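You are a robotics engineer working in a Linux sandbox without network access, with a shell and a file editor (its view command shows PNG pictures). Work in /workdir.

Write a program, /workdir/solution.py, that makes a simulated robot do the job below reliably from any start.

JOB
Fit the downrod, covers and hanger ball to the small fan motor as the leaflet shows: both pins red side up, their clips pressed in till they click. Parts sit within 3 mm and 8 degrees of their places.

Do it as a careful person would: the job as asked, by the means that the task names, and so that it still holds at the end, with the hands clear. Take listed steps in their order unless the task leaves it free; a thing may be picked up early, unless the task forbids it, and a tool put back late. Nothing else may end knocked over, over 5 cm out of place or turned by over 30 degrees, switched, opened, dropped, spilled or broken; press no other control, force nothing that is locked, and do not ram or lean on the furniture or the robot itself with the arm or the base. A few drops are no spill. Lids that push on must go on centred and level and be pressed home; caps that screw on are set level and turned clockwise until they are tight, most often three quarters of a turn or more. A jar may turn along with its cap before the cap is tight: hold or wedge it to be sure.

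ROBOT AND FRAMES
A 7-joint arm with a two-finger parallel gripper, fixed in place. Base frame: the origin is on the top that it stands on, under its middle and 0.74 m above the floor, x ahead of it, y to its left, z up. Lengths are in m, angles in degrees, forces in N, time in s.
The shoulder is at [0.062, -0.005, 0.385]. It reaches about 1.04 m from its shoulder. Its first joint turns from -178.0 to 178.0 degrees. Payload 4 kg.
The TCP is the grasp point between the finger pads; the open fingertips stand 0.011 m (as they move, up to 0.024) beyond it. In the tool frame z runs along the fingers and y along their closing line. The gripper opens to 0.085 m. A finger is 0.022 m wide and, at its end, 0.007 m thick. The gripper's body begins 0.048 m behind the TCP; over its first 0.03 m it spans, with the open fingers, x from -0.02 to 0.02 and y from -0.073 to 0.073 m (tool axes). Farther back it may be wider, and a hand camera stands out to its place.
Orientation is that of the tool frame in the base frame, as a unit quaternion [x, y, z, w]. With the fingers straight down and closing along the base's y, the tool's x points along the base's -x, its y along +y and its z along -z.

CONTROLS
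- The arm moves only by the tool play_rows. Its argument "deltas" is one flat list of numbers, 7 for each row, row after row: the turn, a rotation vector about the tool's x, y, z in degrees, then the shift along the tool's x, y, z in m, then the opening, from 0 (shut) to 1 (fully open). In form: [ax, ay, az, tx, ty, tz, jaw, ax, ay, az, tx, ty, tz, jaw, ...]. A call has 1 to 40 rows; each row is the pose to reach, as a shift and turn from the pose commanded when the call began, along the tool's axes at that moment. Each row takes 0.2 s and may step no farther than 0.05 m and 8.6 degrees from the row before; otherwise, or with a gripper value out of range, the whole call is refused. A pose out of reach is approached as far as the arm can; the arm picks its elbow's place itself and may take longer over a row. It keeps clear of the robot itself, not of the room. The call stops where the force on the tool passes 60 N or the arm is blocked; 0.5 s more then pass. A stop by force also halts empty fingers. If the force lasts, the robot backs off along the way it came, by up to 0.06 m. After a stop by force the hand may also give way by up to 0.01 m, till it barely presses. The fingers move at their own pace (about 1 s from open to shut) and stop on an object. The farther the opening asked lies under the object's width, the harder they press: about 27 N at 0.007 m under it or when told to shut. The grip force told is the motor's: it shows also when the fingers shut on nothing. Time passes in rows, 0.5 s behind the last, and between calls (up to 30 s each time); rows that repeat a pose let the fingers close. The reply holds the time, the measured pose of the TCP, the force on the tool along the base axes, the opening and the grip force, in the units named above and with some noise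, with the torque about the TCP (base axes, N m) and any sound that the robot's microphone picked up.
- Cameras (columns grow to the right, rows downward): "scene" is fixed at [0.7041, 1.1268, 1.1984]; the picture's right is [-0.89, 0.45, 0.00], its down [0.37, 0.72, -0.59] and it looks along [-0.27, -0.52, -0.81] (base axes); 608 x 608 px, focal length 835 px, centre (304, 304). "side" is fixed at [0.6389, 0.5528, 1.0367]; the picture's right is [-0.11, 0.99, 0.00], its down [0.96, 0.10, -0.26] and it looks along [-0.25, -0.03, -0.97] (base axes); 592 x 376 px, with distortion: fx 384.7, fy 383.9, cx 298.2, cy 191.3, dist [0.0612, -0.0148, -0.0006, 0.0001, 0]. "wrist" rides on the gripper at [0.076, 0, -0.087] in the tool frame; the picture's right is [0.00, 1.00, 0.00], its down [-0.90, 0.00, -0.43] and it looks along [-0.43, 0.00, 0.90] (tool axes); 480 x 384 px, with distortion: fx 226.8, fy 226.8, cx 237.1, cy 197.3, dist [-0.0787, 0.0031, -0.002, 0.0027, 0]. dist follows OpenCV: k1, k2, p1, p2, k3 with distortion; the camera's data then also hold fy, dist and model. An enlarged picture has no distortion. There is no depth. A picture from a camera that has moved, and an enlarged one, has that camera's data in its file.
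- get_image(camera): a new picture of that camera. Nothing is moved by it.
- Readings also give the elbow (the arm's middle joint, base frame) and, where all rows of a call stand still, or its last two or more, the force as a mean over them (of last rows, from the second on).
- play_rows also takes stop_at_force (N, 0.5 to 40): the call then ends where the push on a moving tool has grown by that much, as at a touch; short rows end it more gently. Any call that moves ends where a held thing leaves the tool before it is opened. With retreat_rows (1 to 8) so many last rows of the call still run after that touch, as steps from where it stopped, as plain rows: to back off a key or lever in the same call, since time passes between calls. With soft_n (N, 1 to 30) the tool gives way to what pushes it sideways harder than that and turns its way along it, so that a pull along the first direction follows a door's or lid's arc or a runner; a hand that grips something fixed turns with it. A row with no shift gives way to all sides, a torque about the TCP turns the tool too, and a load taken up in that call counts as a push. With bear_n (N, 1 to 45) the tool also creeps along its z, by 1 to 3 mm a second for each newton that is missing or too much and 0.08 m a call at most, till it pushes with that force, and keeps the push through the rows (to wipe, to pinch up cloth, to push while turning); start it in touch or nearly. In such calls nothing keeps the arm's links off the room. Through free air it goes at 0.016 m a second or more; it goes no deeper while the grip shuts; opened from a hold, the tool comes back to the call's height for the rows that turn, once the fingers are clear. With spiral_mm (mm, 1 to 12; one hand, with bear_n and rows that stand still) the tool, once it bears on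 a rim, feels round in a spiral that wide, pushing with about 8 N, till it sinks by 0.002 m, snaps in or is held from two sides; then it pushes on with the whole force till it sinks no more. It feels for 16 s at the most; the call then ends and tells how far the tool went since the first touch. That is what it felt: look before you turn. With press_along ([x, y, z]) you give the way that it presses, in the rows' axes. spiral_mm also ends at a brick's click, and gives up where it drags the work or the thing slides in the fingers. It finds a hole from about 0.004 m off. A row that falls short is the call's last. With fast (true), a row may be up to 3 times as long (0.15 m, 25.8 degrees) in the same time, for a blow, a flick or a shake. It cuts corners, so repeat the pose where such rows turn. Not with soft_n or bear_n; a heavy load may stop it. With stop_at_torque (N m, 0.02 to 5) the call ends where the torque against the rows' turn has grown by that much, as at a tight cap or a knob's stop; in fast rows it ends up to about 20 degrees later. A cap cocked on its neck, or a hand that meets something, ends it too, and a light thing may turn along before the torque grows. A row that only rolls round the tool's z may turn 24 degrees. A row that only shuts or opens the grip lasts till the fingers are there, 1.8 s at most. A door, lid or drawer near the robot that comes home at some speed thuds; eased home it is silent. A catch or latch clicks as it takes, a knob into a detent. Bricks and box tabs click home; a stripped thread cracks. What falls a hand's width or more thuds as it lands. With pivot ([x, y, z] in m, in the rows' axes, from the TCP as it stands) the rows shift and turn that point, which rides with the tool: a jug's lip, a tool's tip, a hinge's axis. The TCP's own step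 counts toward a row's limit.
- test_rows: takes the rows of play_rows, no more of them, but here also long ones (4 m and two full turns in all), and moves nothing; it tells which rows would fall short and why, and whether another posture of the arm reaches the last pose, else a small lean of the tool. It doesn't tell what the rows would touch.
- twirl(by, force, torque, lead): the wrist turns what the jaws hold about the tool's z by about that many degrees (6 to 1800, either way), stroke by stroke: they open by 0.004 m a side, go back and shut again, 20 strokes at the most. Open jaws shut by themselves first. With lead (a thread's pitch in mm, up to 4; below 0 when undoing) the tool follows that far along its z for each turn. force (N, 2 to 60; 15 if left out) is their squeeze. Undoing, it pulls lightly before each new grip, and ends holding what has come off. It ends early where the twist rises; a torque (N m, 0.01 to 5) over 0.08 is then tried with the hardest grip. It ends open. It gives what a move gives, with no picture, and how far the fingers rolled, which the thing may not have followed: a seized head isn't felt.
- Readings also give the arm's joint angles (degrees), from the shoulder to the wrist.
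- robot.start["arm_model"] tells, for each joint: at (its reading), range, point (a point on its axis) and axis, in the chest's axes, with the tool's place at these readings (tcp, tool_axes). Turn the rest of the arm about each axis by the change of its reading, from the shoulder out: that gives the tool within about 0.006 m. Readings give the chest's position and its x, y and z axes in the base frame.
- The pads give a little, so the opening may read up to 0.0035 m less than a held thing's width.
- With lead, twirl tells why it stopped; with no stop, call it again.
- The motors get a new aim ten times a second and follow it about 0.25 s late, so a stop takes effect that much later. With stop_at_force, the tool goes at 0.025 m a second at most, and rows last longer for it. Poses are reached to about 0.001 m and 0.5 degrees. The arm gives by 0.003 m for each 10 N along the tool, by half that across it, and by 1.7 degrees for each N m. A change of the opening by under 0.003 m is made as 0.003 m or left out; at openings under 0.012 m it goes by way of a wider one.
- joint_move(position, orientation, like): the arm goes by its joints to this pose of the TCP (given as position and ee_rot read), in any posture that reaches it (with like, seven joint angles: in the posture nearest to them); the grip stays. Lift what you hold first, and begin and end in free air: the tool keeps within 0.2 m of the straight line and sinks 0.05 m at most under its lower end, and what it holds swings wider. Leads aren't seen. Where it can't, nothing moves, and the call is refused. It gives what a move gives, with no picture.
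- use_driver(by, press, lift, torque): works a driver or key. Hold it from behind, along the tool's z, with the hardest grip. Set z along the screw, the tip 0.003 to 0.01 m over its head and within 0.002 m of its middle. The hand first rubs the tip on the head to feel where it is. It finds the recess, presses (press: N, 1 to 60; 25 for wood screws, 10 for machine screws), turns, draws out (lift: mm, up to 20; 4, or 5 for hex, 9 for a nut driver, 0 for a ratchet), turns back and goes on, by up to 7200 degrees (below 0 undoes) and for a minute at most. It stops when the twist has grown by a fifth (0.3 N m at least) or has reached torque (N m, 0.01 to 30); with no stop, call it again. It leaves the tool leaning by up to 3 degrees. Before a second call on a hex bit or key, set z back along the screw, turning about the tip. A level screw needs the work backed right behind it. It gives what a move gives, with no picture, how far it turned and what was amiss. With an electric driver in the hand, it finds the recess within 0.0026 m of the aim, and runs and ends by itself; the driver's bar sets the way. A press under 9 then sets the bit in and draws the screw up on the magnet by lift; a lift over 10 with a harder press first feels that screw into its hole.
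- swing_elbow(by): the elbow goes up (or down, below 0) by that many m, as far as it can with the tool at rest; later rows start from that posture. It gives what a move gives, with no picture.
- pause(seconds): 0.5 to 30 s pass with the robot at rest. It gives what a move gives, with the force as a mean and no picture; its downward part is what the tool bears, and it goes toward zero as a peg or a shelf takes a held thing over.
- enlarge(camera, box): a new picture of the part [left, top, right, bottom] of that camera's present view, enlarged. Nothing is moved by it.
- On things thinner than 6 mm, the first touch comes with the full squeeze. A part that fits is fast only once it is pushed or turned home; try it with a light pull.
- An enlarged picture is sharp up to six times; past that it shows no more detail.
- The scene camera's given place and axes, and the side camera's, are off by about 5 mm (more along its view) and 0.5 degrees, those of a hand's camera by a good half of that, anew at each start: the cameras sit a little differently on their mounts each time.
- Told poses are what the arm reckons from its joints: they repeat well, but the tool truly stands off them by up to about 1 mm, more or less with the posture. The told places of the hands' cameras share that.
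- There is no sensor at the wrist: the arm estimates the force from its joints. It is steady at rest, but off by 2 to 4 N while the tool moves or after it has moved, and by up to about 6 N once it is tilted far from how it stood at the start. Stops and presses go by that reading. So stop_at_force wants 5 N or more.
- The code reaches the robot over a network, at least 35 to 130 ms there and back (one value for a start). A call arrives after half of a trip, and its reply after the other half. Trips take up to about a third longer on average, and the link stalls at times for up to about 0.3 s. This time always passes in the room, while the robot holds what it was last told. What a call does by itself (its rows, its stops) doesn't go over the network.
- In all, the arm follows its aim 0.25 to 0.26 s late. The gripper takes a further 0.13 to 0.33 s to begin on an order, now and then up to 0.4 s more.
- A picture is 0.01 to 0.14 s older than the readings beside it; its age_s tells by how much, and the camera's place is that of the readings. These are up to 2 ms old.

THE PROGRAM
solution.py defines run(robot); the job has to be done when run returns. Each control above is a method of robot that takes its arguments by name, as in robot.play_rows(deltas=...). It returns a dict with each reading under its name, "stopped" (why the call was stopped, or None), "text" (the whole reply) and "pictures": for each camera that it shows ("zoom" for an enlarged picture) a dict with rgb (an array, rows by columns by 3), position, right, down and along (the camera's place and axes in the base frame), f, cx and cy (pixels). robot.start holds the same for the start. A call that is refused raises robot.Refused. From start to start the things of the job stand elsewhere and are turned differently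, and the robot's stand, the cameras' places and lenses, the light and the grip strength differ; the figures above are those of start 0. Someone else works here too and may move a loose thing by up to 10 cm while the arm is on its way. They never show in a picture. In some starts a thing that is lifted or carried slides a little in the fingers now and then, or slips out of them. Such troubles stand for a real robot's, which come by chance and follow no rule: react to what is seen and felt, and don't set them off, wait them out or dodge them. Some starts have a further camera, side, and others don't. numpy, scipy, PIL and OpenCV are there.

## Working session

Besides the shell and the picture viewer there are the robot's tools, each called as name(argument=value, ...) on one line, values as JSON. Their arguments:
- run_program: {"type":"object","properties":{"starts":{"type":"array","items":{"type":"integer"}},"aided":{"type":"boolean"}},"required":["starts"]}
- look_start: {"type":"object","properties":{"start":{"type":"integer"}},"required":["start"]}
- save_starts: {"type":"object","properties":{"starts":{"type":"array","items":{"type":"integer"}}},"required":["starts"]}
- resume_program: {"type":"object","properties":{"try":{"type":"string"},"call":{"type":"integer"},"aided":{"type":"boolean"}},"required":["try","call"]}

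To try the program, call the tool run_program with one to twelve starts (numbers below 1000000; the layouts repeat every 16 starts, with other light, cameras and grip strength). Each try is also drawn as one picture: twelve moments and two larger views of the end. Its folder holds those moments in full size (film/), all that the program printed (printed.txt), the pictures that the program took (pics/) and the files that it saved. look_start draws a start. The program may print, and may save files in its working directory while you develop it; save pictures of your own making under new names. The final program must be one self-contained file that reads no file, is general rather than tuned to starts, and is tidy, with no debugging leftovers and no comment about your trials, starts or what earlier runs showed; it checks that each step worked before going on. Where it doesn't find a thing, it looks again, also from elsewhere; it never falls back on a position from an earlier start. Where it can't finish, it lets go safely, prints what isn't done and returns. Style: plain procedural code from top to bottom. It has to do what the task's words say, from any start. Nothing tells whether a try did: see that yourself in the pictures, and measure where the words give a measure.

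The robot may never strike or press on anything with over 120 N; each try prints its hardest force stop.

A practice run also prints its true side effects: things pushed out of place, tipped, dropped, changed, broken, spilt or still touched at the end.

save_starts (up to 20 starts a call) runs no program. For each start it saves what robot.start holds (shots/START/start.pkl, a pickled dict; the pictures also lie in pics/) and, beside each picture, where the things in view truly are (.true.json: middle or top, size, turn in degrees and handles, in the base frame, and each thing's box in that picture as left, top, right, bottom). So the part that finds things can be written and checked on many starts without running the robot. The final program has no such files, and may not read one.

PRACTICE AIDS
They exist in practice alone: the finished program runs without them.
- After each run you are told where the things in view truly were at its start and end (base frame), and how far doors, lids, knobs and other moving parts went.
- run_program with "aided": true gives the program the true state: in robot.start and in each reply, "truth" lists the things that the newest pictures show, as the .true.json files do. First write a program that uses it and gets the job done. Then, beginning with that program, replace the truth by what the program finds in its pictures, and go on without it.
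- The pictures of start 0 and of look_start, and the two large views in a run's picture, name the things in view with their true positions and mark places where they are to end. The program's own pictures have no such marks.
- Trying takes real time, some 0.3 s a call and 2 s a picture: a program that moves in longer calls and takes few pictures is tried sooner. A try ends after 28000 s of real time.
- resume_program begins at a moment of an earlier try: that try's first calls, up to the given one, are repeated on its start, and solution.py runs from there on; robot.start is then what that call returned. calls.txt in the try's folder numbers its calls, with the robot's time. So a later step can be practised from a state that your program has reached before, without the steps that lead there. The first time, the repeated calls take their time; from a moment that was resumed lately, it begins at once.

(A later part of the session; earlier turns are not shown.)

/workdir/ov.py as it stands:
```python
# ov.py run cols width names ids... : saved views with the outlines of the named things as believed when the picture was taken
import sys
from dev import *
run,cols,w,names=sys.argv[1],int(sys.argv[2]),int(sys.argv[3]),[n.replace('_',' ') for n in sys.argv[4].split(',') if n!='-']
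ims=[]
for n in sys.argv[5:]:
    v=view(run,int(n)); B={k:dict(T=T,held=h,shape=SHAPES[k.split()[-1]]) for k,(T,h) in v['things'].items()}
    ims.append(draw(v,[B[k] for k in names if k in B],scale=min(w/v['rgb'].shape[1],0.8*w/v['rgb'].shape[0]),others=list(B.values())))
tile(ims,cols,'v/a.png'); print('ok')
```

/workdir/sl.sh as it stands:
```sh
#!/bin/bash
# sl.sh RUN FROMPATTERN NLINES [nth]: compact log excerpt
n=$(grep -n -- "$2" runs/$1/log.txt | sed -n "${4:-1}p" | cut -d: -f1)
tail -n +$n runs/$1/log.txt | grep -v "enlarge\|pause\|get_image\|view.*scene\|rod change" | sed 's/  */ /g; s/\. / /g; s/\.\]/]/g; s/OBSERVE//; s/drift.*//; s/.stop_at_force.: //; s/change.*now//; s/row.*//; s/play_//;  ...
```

```bash
cd /workdir; python3 -m t.endst 038 | cut -c1-170; python3 -m t.lowroll2 038; python3 -m t.tips 038 | cut -c1-100; ./sl.sh 038_start276 ">> lift cover" 50 | cut -c1-200
```

```text
038_start276 | pinL(0,0,107) y+0 t1 | clipL(-21,4,117) y+0 t1 | - | - | -
038_start277 | pinL(1,-1,107) y+0 t4 | clipL(-20,3,117) y-3 t4 | ball(-1,-1,220) y-1 t0 | pinU(1,-1,227) y-1 t0 | clipU(-20,3,237) y-2 t0
038_start278 | pinL(-1,-1,107) y+0 t0 | clipL(-21,4,117) y-1 t1 | ball(-1,-1,220) y+0 t0 | pinU(-1,-1,227) y+0 t0 | clipU(-21,3,237) y+2 t0
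038_start279 | pinL(0,0,107) y+0 t0 | clipL(-20,3,117) y-3 t0 | ball(-1,0,220) y+0 t0 | pinU(-1,0,227) y+0 t1 | clipU(-22,3,237) y+1 t1
038_start280 | pinL(1,1,107) y+0 t0 | clipL(-21,4,117) y-8 t0 | ball(-1,1,220) y-1 t0 | pinU(-1,1,227) y-1 t0 | clipU(-21,4,237) y-1 t0
038_start281 | pinL(0,0,107) y+0 t1 | clipL(-21,4,117) y-1 t1 | ball(-1,1,220) y+1 t0 | pinU(-1,1,227) y+1 t0 | clipU(-22,4,237) y+2 t0
038_start282 | pinL(0,0,107) y+0 t0 | clipL(-21,4,117) y-3 t0 | ball(-1,0,220) y-1 t0 | pinU(0,0,227) y-1 t0 | clipU(-21,4,237) y-1 t0
038_start283 | pinL(0,0,107) y+0 t0 | clipL(-20,3,117) y-8 t0 | ball(-1,0,220) y+1 t0 | pinU(-1,0,227) y+1 t0 | clipU(-21,2,237) y+1 t0
038_start284 | pinL(1,-1,107) y+0 t1 | clipL(-20,3,117) y+8 t1 | ball(1,-1,220) y+0 t0 | pinU(1,-1,227) y+0 t0 | clipU(-20,3,237) y-1 t0
038_start285 | pinL(0,0,107) y+0 t0 | clipL(-21,4,117) y-2 t0 | ball(-1,1,220) y+1 t0 | pinU(-1,1,227) y+1 t0 | clipU(-21,4,237) y+1 t0
038_start286 | pinL(0,0,107) y-1 t0 | clipL(-20,3,118) y-2 t0 | - | - | -
038_start287 | pinL(1,0,107) y+0 t0 | clipL(-20,4,118) y-3 t0 | ball(-1,0,220) y-1 t0 | pinU(-1,0,227) y-1 t0 | clipU(-21,4,237) y-2 t0
038 277 cover off [0. 0.] []1 [push_through upper pin]5
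038 278 cover off [-0.7  0.7] []1
038 279 cover off [ 0. -1.] []0
038 280 cover off [0. 0.] []0 [push_through upper pin]2 [let_go upper pin]0
038 281 cover off [ 0.7 -0.7] []0
038 282 cover off [-0.7 -0.7] []1
038 283 cover off [-1. -0.] []0
038 284 cover off [-1.4  0. ] []2 [slide_home ball]0 [push_through upper pin]2
038 285 cover off [0. 0.] []0
038 286 cover off [1. 0.] []0
038 287 cover off [-1.  1.] []1
038 276 cover 0/0 | est cover off rod {}
038 277 cover 0/0 ring 0/0 canopy 0/0 ball 0/0 upper pin 0/0 upper clip 0/0 | est cover off rod {'ri
038 278 cover 0/0 ring 0/0 canopy 0/0 ball 1/0 upper pin 1/0 upper clip 0/0 | est cover off rod {'ri
038 279 cover 0/0 ring 0/0 canopy 0/0 ball 0/0 upper pin 0/0 upper clip 0/0 | est cover off rod {'ri
038 280 cover 0/0 ring 0/0 canopy 0/0 ball 0/0 upper pin 1/0 upper clip 0/0 | est cover off rod {'ri
038 281 cover 0/0 ring 0/0 canopy 0/0 ball 0/0 upper pin 0/0 upper clip 1/0 | est cover off rod {'ri
038 282 cover 0/0 ring 0/0 canopy 0/0 ball 1/0 upper pin 0/0 upper clip 0/0 | est cover off rod {'ri
038 283 cover 0/0 ring 0/0 canopy 0/0 ball 0/0 upper pin 0/0 upper clip 0/0 | est cover off rod {'ri
038 284 cover 0/0 ring 0/0 canopy 0/0 ball 0/0 upper pin 0/0 upper clip 1/0 | est cover off rod {'ri
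038 285 cover 0/0 ring 0/0 canopy 0/0 ball 0/0 upper pin 0/0 upper clip 0/0 | est cover off rod {'ri
038 286 cover 0/0 ring 0/0 | est cover off rod {'ring': 1.1}
038 287 cover 0/0 ring 0/0 canopy 0/0 ball 0/0 upper pin 1/0 upper clip 0/0 | est cover off rod {'ri
>> lift cover
 #238  {20} t 325.3 [194.2 -174.5 111.2] [-29.7 -42.3 179.8] F [1 0.6 -1.3] w 35.5 
 #239  t 327.5 [193.7 -174.5 142.4] [-29.7 -42.2 179.9] F [0.8 -1.6 -1.9] w 35.5 
 #240  {10} t 331.7 [245.5 -100.6 141.5] [-29.7 -42.2 179.9] F [1 -1.3 -0.1] w 35.5 
 v108 ok ['cover'] [] 0.89 [[0.89, 0.57], [0.89, 1.0]]  cover  [250.3 -102.9 53.1] [0.2 -0.1 0.1] 
>> bring_in cover
LOW cover [193, 193, 415, 355] cpu 3
 #244  t 339.1 [130.6 -53.6 293.7] [-30 -42.1 179.9] F [-0.2 -0.4 -1] w 27.5 STOP 
TROUBLE the cover slipped out of the fingers
>> recover cover
 #245  t 341.5 [130.5 -54 344.5] [-30.1 -42.1 179.9] F [-0.1 -1 -2] w 27.5 
>> search
 #246 joint t 345.2 [85.5 -35.6 354.6] [-22.8 -10.2 179.9] F [1.3 -0.8 -1.3] w 27.5 [22 32 0 74 0 65 0]
 v110 v111LIKELIEST cover of 72 q 0.35 colour 0.80 [111.1 37.9 52.1] [28.1 80.4 62.3] cpu 2
RECOGNISE cover False True [100.6 1 51.9] [-175 83.5 -179.9] cpu 3
 v113LIKELIEST cover of 72 q 0.94 colour 0.81 [145.9 -6.3 71.5] [-51.3 51.5 -159.9] cpu 2
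RECOGNISE cover True True [153 67.2 51.9] [74.9 83.5 180] cpu 2
PLAN cover cpu 0 None
PLAN cover cpu 3 None
>> search
 #256 joint t 383.6 [85.8 42.7 354.1] [-15.4 -10.1 179.9] F [1.3 -0.6 -2.7] w 27.5 [28 28 -3 80 2 62 -1]
 v115 v116LIKELIEST cover of 72 q 0.34 colour 0.88 [113.4 37.3 60.4] [136.6 72 170.8] cpu 2
RECOGNISE cover False True [98.2 -1.3 51.9] [180 83.5 -179.9] cpu 2
 v118LIKELIEST cover of 72 q 0.44 colour 0.89 [133.7 -6.3 69.3] [-126.4 52 154.1] cpu 2
RECOGNISE cover False True [128.2 -13.5 51.9] [-105 83.5 -180] cpu 2
 v120LIKELIEST cover of 72 q 0.20 colour 0.76 [-96.6 -84.1 51.6] [-166.7 59.3 102.8] cpu 2
RECOGNISE cover False True [-102.1 -85.3 51.9] [-90.1 83.5 -180] cpu 2
 v122LIKELIEST cover of 72 q 0.32 colour 0.89 [112.6 36.8 59.9] [173.6 71.3 -155.2] cpu 2
RECOGNISE cover False True [117.5 31.3 51.9] [160 83.5 -180] cpu 3
 #270 joint t 424.9 [179.4 -32.2 353.4] [-19.3 -10.1 179.9] F [-1.1 1.2 -0.8] w 27.5 [25 45 -1 50 1 76 0]
 v124 v125LIKELIEST cover of 72 q 0.33 colour 0.90 [134.2 26.4 50.6] [26.2 76.4 91.6] cpu 2
RECOGNISE cover False True [134.7 24.4 51.9] [115 83.5 -180] cpu 2
 v127LIKELIEST cover of 72 q 0.88 colour 0.83 [145.4 -6.2 70.8] [-88.3 54.1 171.1] cpu 2
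RECOGNISE cover True True [140 -10.2 51.9] [-90.1 83.5 -180] cpu 3
PLAN cover cpu 0 None
PLAN cover cpu 4 None
TROUBLE there is no way to take the cover
```

```bash
cd /workdir && ./sl.sh 038_start286 "DONE cover" 400 | grep -v "^ *#" | cut -c1-200 | head -90
```

```text
DONE cover [1.7 1.2 0.1] [1 1.2 83.2] [-3.3 -0.1 -0.1]
==== checkpoint cover call 289
PLAN ring cpu 0 None
PLAN ring cpu 0 None
>> pick ring
 v131 ok ['ring'] [] 0.85 [[0.88, 0.65], [0.78, 0.13]]  ring  [-206.3 -178 9] [0 0.1 0] 
 v133 ok ['ring'] [] 0.92 [[0.91, 0.65], [0.93, 0.3]]  ring  [-206.3 -178.1 9] [0 0.4 -0.2] 
>> lift ring
 v135 ok ['ring'] [] 0.88 [[0.87, 0.65], [0.89, 0.37]]  ring  [-298.3 -100.7 54.1] [-0 0.1 0.1] 
>> put_aside ring
>> lay_down ring
LOW ring [78, 78, 77, 77] cpu 0
 v137 ok ['ring'] [] 0.88 [[0.87, 0.65], [0.88, 0.5]]  ring  [-321.2 -100 53.3] [-20 -0.3 0.2] 
>> let_go ring
 v139LIKELIEST ring of 1 q 0.95 colour 1.00 [-319.5 -101.2 8.6] [0 -0.1 -0.1] cpu 0
RECOGNISE ring True True [-319.7 -100.7 8.9] [-19.9 0 -0] cpu 0
PLAN ring cpu 0 None
PLAN ring cpu 0 None
>> pick ring
 v141 ok ['ring'] [] 0.88 [[0.89, 0.65], [0.87, 0.37]]  ring  [-319.8 -100.8 8.9] [0 0.1 0.1] 
 v143 ok ['ring'] [] 0.90 [[0.93, 0.65], [0.86, 0.4]]  ring  [-319.8 -101.1 8.9] [0 0.3 -0.4] 
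>> lift ring
 v145 ok ['ring'] [] 0.89 [[0.88, 0.65], [0.89, 0.4]]  ring  [-320 -100.6 53.4] [0.1 0.1 -0.3] 
>> put_aside ring
>> lay_down ring
LOW ring [77, 77, 77, 77] cpu 0
 v147 ok ['ring'] [] 0.87 [[0.87, 0.65], [0.87, 0.51]]  ring  [-320.9 -100.1 53.8] [-19.9 -0.2 0.3] 
>> let_go ring
 v149LIKELIEST ring of 1 q 0.94 colour 1.00 [-319.2 -100.3 8.8] [0 -0.1 -0.1] cpu 0
RECOGNISE ring True True [-319.7 -99.9 9] [-19.8 0 0] cpu 0
PLAN ring cpu 0 None
PLAN ring cpu 0 None
>> pick ring
 v151 ok ['ring'] [] 0.89 [[0.88, 0.65], [0.9, 0.39]]  ring  [-319.5 -99.9 8.9] [0 0.1 0.1] 
 v153 ok ['ring'] [] 0.91 [[0.93, 0.65], [0.88, 0.38]]  ring  [-319.4 -99.9 9] [0 0.3 -0.4] 
>> lift ring
 v155 ok ['ring'] [] 0.90 [[0.9, 0.65], [0.9, 0.39]]  ring  [-319.5 -100.1 54.1] [0.1 0.1 -0.3] 
>> put_aside ring
>> lay_down ring
LOW ring [77, 77, 76, 76] cpu 0
 v157 ok ['ring'] [] 0.88 [[0.89, 0.65], [0.87, 0.51]]  ring  [-321.2 -100.4 53.6] [-19.9 -0 0.3] 
>> let_go ring
 v159LIKELIEST ring of 1 q 0.95 colour 1.00 [-319.5 -100.1 8.7] [0 -0.1 -0.1] cpu 0
RECOGNISE ring True True [-319.6 -99.8 9] [-19.8 -0.2 -0.2] cpu 0
PLAN ring cpu 0 None
PLAN ring cpu 0 None
>> pick ring
 v161 ok ['ring'] [] 0.88 [[0.87, 0.65], [0.89, 0.37]]  ring  [-319.7 -99.7 8.8] [0 0.1 0.2] 
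 v163 ok ['ring'] [] 0.90 [[0.93, 0.65], [0.87, 0.39]]  ring  [-319.7 -100 9] [0 0.2 -0.3] 
>> lift ring
 v165 ok ['ring'] [] 0.91 [[0.92, 0.65], [0.91, 0.4]]  ring  [-319.9 -99.7 53.8] [0.3 0.1 -0.3] 
>> put_aside ring
>> lay_down ring
LOW ring [77, 77, 77, 77] cpu 0
 v167 ok ['ring'] [] 0.90 [[0.89, 0.65], [0.92, 0.51]]  ring  [-321.5 -100.2 53.8] [-19.8 -0.1 0.1] 
>> let_go ring
 v169LIKELIEST ring of 1 q 0.94 colour 1.00 [-319.8 -100.6 8.9] [0 -0.1 -0.2] cpu 0
RECOGNISE ring True True [-320.1 -100.5 8.8] [-19.7 0.1 -0.1] cpu 0
PLAN ring cpu 0 None
PLAN ring cpu 0 None
>> pick ring
 v171 ok ['ring'] [] 0.89 [[0.87, 0.65], [0.9, 0.37]]  ring  [-320.1 -100.2 9] [0 0.1 0.1] 
 v173 ok ['ring'] [] 0.91 [[0.94, 0.65], [0.88, 0.38]]  ring  [-320.1 -100.3 9] [0 0.2 -0.3] 
>> lift ring
 v175 ok ['ring'] [] 0.90 [[0.9, 0.65], [0.9, 0.4]]  ring  [-320.2 -100 53.4] [0.1 0.1 -0.3] 
>> put_aside ring
>> lay_down ring
LOW ring [77, 77, 77, 77] cpu 0
 v177 ok ['ring'] [] 0.88 [[0.88, 0.65], [0.88, 0.51]]  ring  [-320.9 -100.1 53.3] [-19.9 -0.1 0.3] 
>> let_go ring
 v179LIKELIEST ring of 1 q 0.95 colour 1.00 [-319.4 -100.8 9.1] [0 -0.1 -0.1] cpu 0
RECOGNISE ring True True [-319.7 -99.5 8.8] [-20.3 0.1 0] cpu 0
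PLAN ring cpu 0 None
PLAN ring cpu 0 None
>> pick ring
 v181 ok ['ring'] [] 0.90 [[0.88, 0.65], [0.91, 0.37]]  ring  [-319.5 -100.4 9] [0 0.1 0.1] 
 v183 ok ['ring'] [] 0.91 [[0.94, 0.65], [0.89, 0.39]]  ring  [-319.6 -100.8 9] [0 0.2 -0.3] 
>> lift ring
 v185 ok ['ring'] [] 0.88 [[0.88, 0.65], [0.88, 0.39]]  ring  [-318.8 -100.4 53.6] [0.1 0.1 -0.3] 
>> put_aside ring
>> lay_down ring
LOW ring [77, 77, 77, 77] cpu 0
 v187 ok ['ring'] [] 0.87 [[0.86, 0.65], [0.88, 0.51]]  ring  [-321 -100.5 53.3] [-20.1 -0.2 0.2] 
>> let_go ring
 v189LIKELIEST ring of 1 q 0.95 colour 1.00 [-320.1 -100 8.8] [0 -0.1 -0.1] cpu 0
RECOGNISE ring True True [-320.2 -99.4 8.9] [-20 0.1 -0] cpu 0
PLAN ring cpu 0 None
PLAN ring cpu 0 None
>> pick ring
 v191 ok ['ring'] [] 0.88 [[0.89, 0.65], [0.87, 0.4]]  ring  [-320.1 -99.7 8.9] [0 0.1 0.1] 
```

```bash
cd /workdir && rm -f v/a.png; python3 ov.py 038_start276 2 640 "cover" 113 114 && python3 -m t.cyaw lower 038 && python3 -m t.cyaw2 lower 038
```

```text
ok
038 276 yaw +0 F [-0.2  1.3  4.5] dp [ 0.9  0.  -3.4] hand [90.9, 32.0] clip est [1.4, -0.2, 0.2] pin est [2.0, -0.2, -2.0] n 5
038 277 yaw -3 F [ 0.2 -0.5  7.3] dp [-0.2 -0.7 -4.9] hand [-91.0, -30.2] clip est [-0.9, 0.1, 0.7] pin est [0.4, 0.1, 0.4] n 7
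038 278 yaw -1 F [ 0.9  2.9 10.9] dp [ 0.9  1.4 -7.2] hand [90.9, 25.8] clip est [0.8, 0.3, 0.2] pin est [0.2, 0.9, -1.0] n 11
038 279 yaw -3 F [ 0.6  3.5 11.3] dp [ 0.3  0.2 -6.8] hand [90.0, 32.3] clip est [0.0, 0.2, -0.1] pin est [-0.2, 0.1, -2.0] n 12
038 280 yaw -8 F [ 0.5  4.4 10. ] dp [ 0.8  1.3 -8.2] hand [89.0, 32.4] clip est [-1.3, -0.1, 0.3] pin est [-0.5, -0.4, 1.7] n 12
038 281 yaw -2 F [ 0.9  5.  14.7] dp [ 0.5 -0.3 -4.6] hand [90.4, 31.9] clip est [0.6, -0.2, 1.0] pin est [-0.1, 0.1, -2.6] n 10
038 282 yaw -2 F [-0.3  1.9  5.2] dp [ 0.2  0.7 -5.5] hand [88.6, 24.0] clip est [-1.4, -0.2, 0.5] pin est [-0.4, 0.5, 0.8] n 9
038 283 yaw -8 F [-0.1  4.7 13.2] dp [  0.5   0.9 -10.3] hand [90.8, 32.4] clip est [0.9, 0.2, -0.7] pin est [0.1, 0.4, -1.4] n 15
038 284 yaw +8 F [ 0.   0.5 12.3] dp [-1.8  0.5 -5.2] hand [88.5, 23.3] clip est [-1.6, -0.2, 0.2] pin est [-0.0, -0.1, 1.9] n 11
038 285 yaw -2 F [-0.4  2.7  9.6] dp [ 0.1  0.9 -7.2] hand [91.2, 31.3] clip est [1.3, -0.0, -0.1] pin est [0.1, -0.1, -1.0] n 10
038 286 yaw -1 F [-0.2 -0.8  7.6] dp [ 0.6  0.3 -5.2] hand [-90.3, -31.2] clip est [-0.7, -0.2, -0.4] pin est [0.6, 0.0, -0.8] n 9
038 287 yaw -3 F [0.2 0.5 6.2] dp [-0.1 -0.2 -5.2] hand [88.5, 31.2] clip est [-1.5, 0.2, 0.0] pin est [0.0, 0.5, 0.3] n 8
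mean [-2.1  0.2  2.2  9.4  0.2  0.4 -6.1 -0.2 -0.2  0.2] sd [3.9 0.4 1.9 3.1 0.7 0.6 1.8 1.  1.1 0.6]
corr [ 1.   -0.14 -0.52 -0.03 -0.68 -0.19  0.6  -0.2  -0.16  0.25]
12
['yaw', 'y_free', 'y_inhole', 'hand', 'est', 'cx', 'cy', 'dpx', 'dlx', 'dlx-cx', 'dpy', 'Fx', 'Fy', 'Fz']
mean [-2.08 -0.17 -0.08 -0.23 -0.2  -0.02  0.17  0.27  0.32  0.35  0.55  0.17  2.17  9.4 ]
sd   [3.88 1.14 1.04 1.06 1.11 0.2  0.5  0.66 0.64 0.55 0.57 0.44 1.92 3.12]
corr [ 1.    0.05 -0.11 -0.21 -0.16 -0.26  0.14 -0.7  -0.7  -0.72 -0.03 -0.14 -0.52 -0.03]
corr free [ 0.05  1.    0.9   0.91  0.92  0.2   0.27  0.46  0.46  0.46 -0.03  0.13  0.42  0.19]
y_free ('hand',) [0.06 0.98] res 0.46
y_free ('hand', 'est') [ 0.02 -0.01  0.96] res 0.44
yaw ('hand',) [-2.26 -0.78] res 3.79
yaw ('hand', 'dpx') [-0.38  1.16 -5.22] res 2.59
yaw ('hand', 'dpx', 'Fy') [ 1.03  1.54 -4.61 -0.68] res 2.34
yaw ('hand', 'cx', 'dlx-cx', 'Fy') [ 0.96  1.42 -2.38 -5.61 -0.37] res 2.40
yaw ('hand', 'dpx', 'Fy', 'Fx') [ 1.23  1.7  -4.72 -0.89  1.72] res 2.25
Fy ('cy', 'dpy', 'Fz') [-0.88 -0.87  0.72  0.3 ] res 1.41
```

View /workdir/v/a.png

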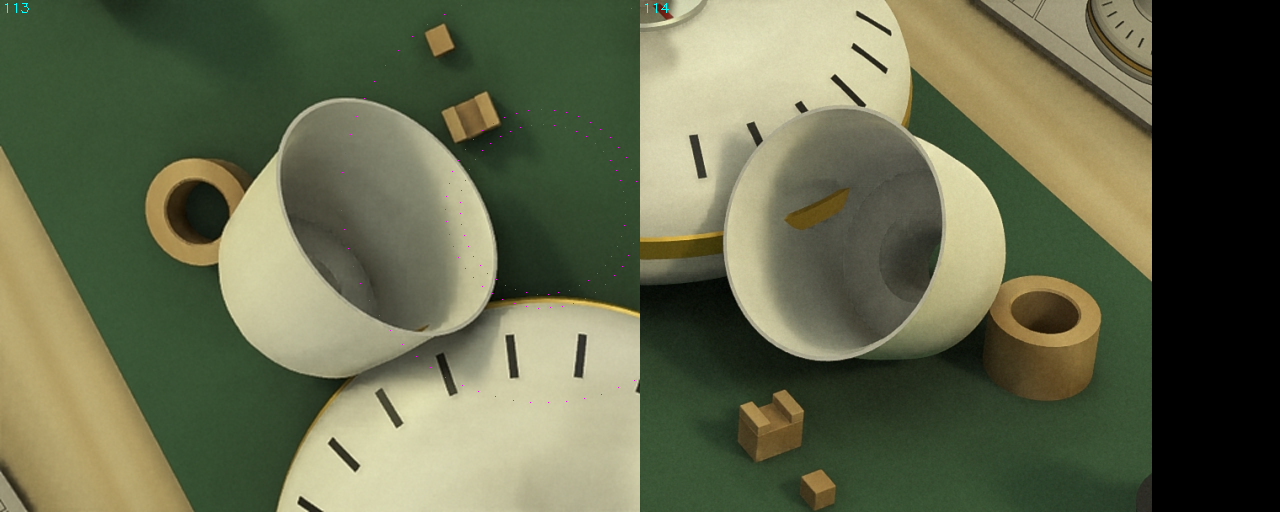

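```bash
cd /workdir && cat build.sh && wc -l src/*.py
```

```text
#!/bin/bash
# build.sh [test.py]: concatenates src into solution.py (with dev tracing and a test's run() if given); always refreshes core.py
cd /workdir; cat src/*.py > core.py
if [ -n "$1" ]; then cat core.py t/trace.py $1 > solution.py; else cp core.py solution.py; fi
python3 -m py_compile solution.py
   114 src/a_head.py
   136 src/b_shapes.py
    88 src/b_shapes2.py
   283 src/c_vision.py
   433 src/d_arm.py
   279 src/e_plan.py
    93 src/f_kit.py
   256 src/g_find.py
   957 src/h_fit.py
  2639 total
```

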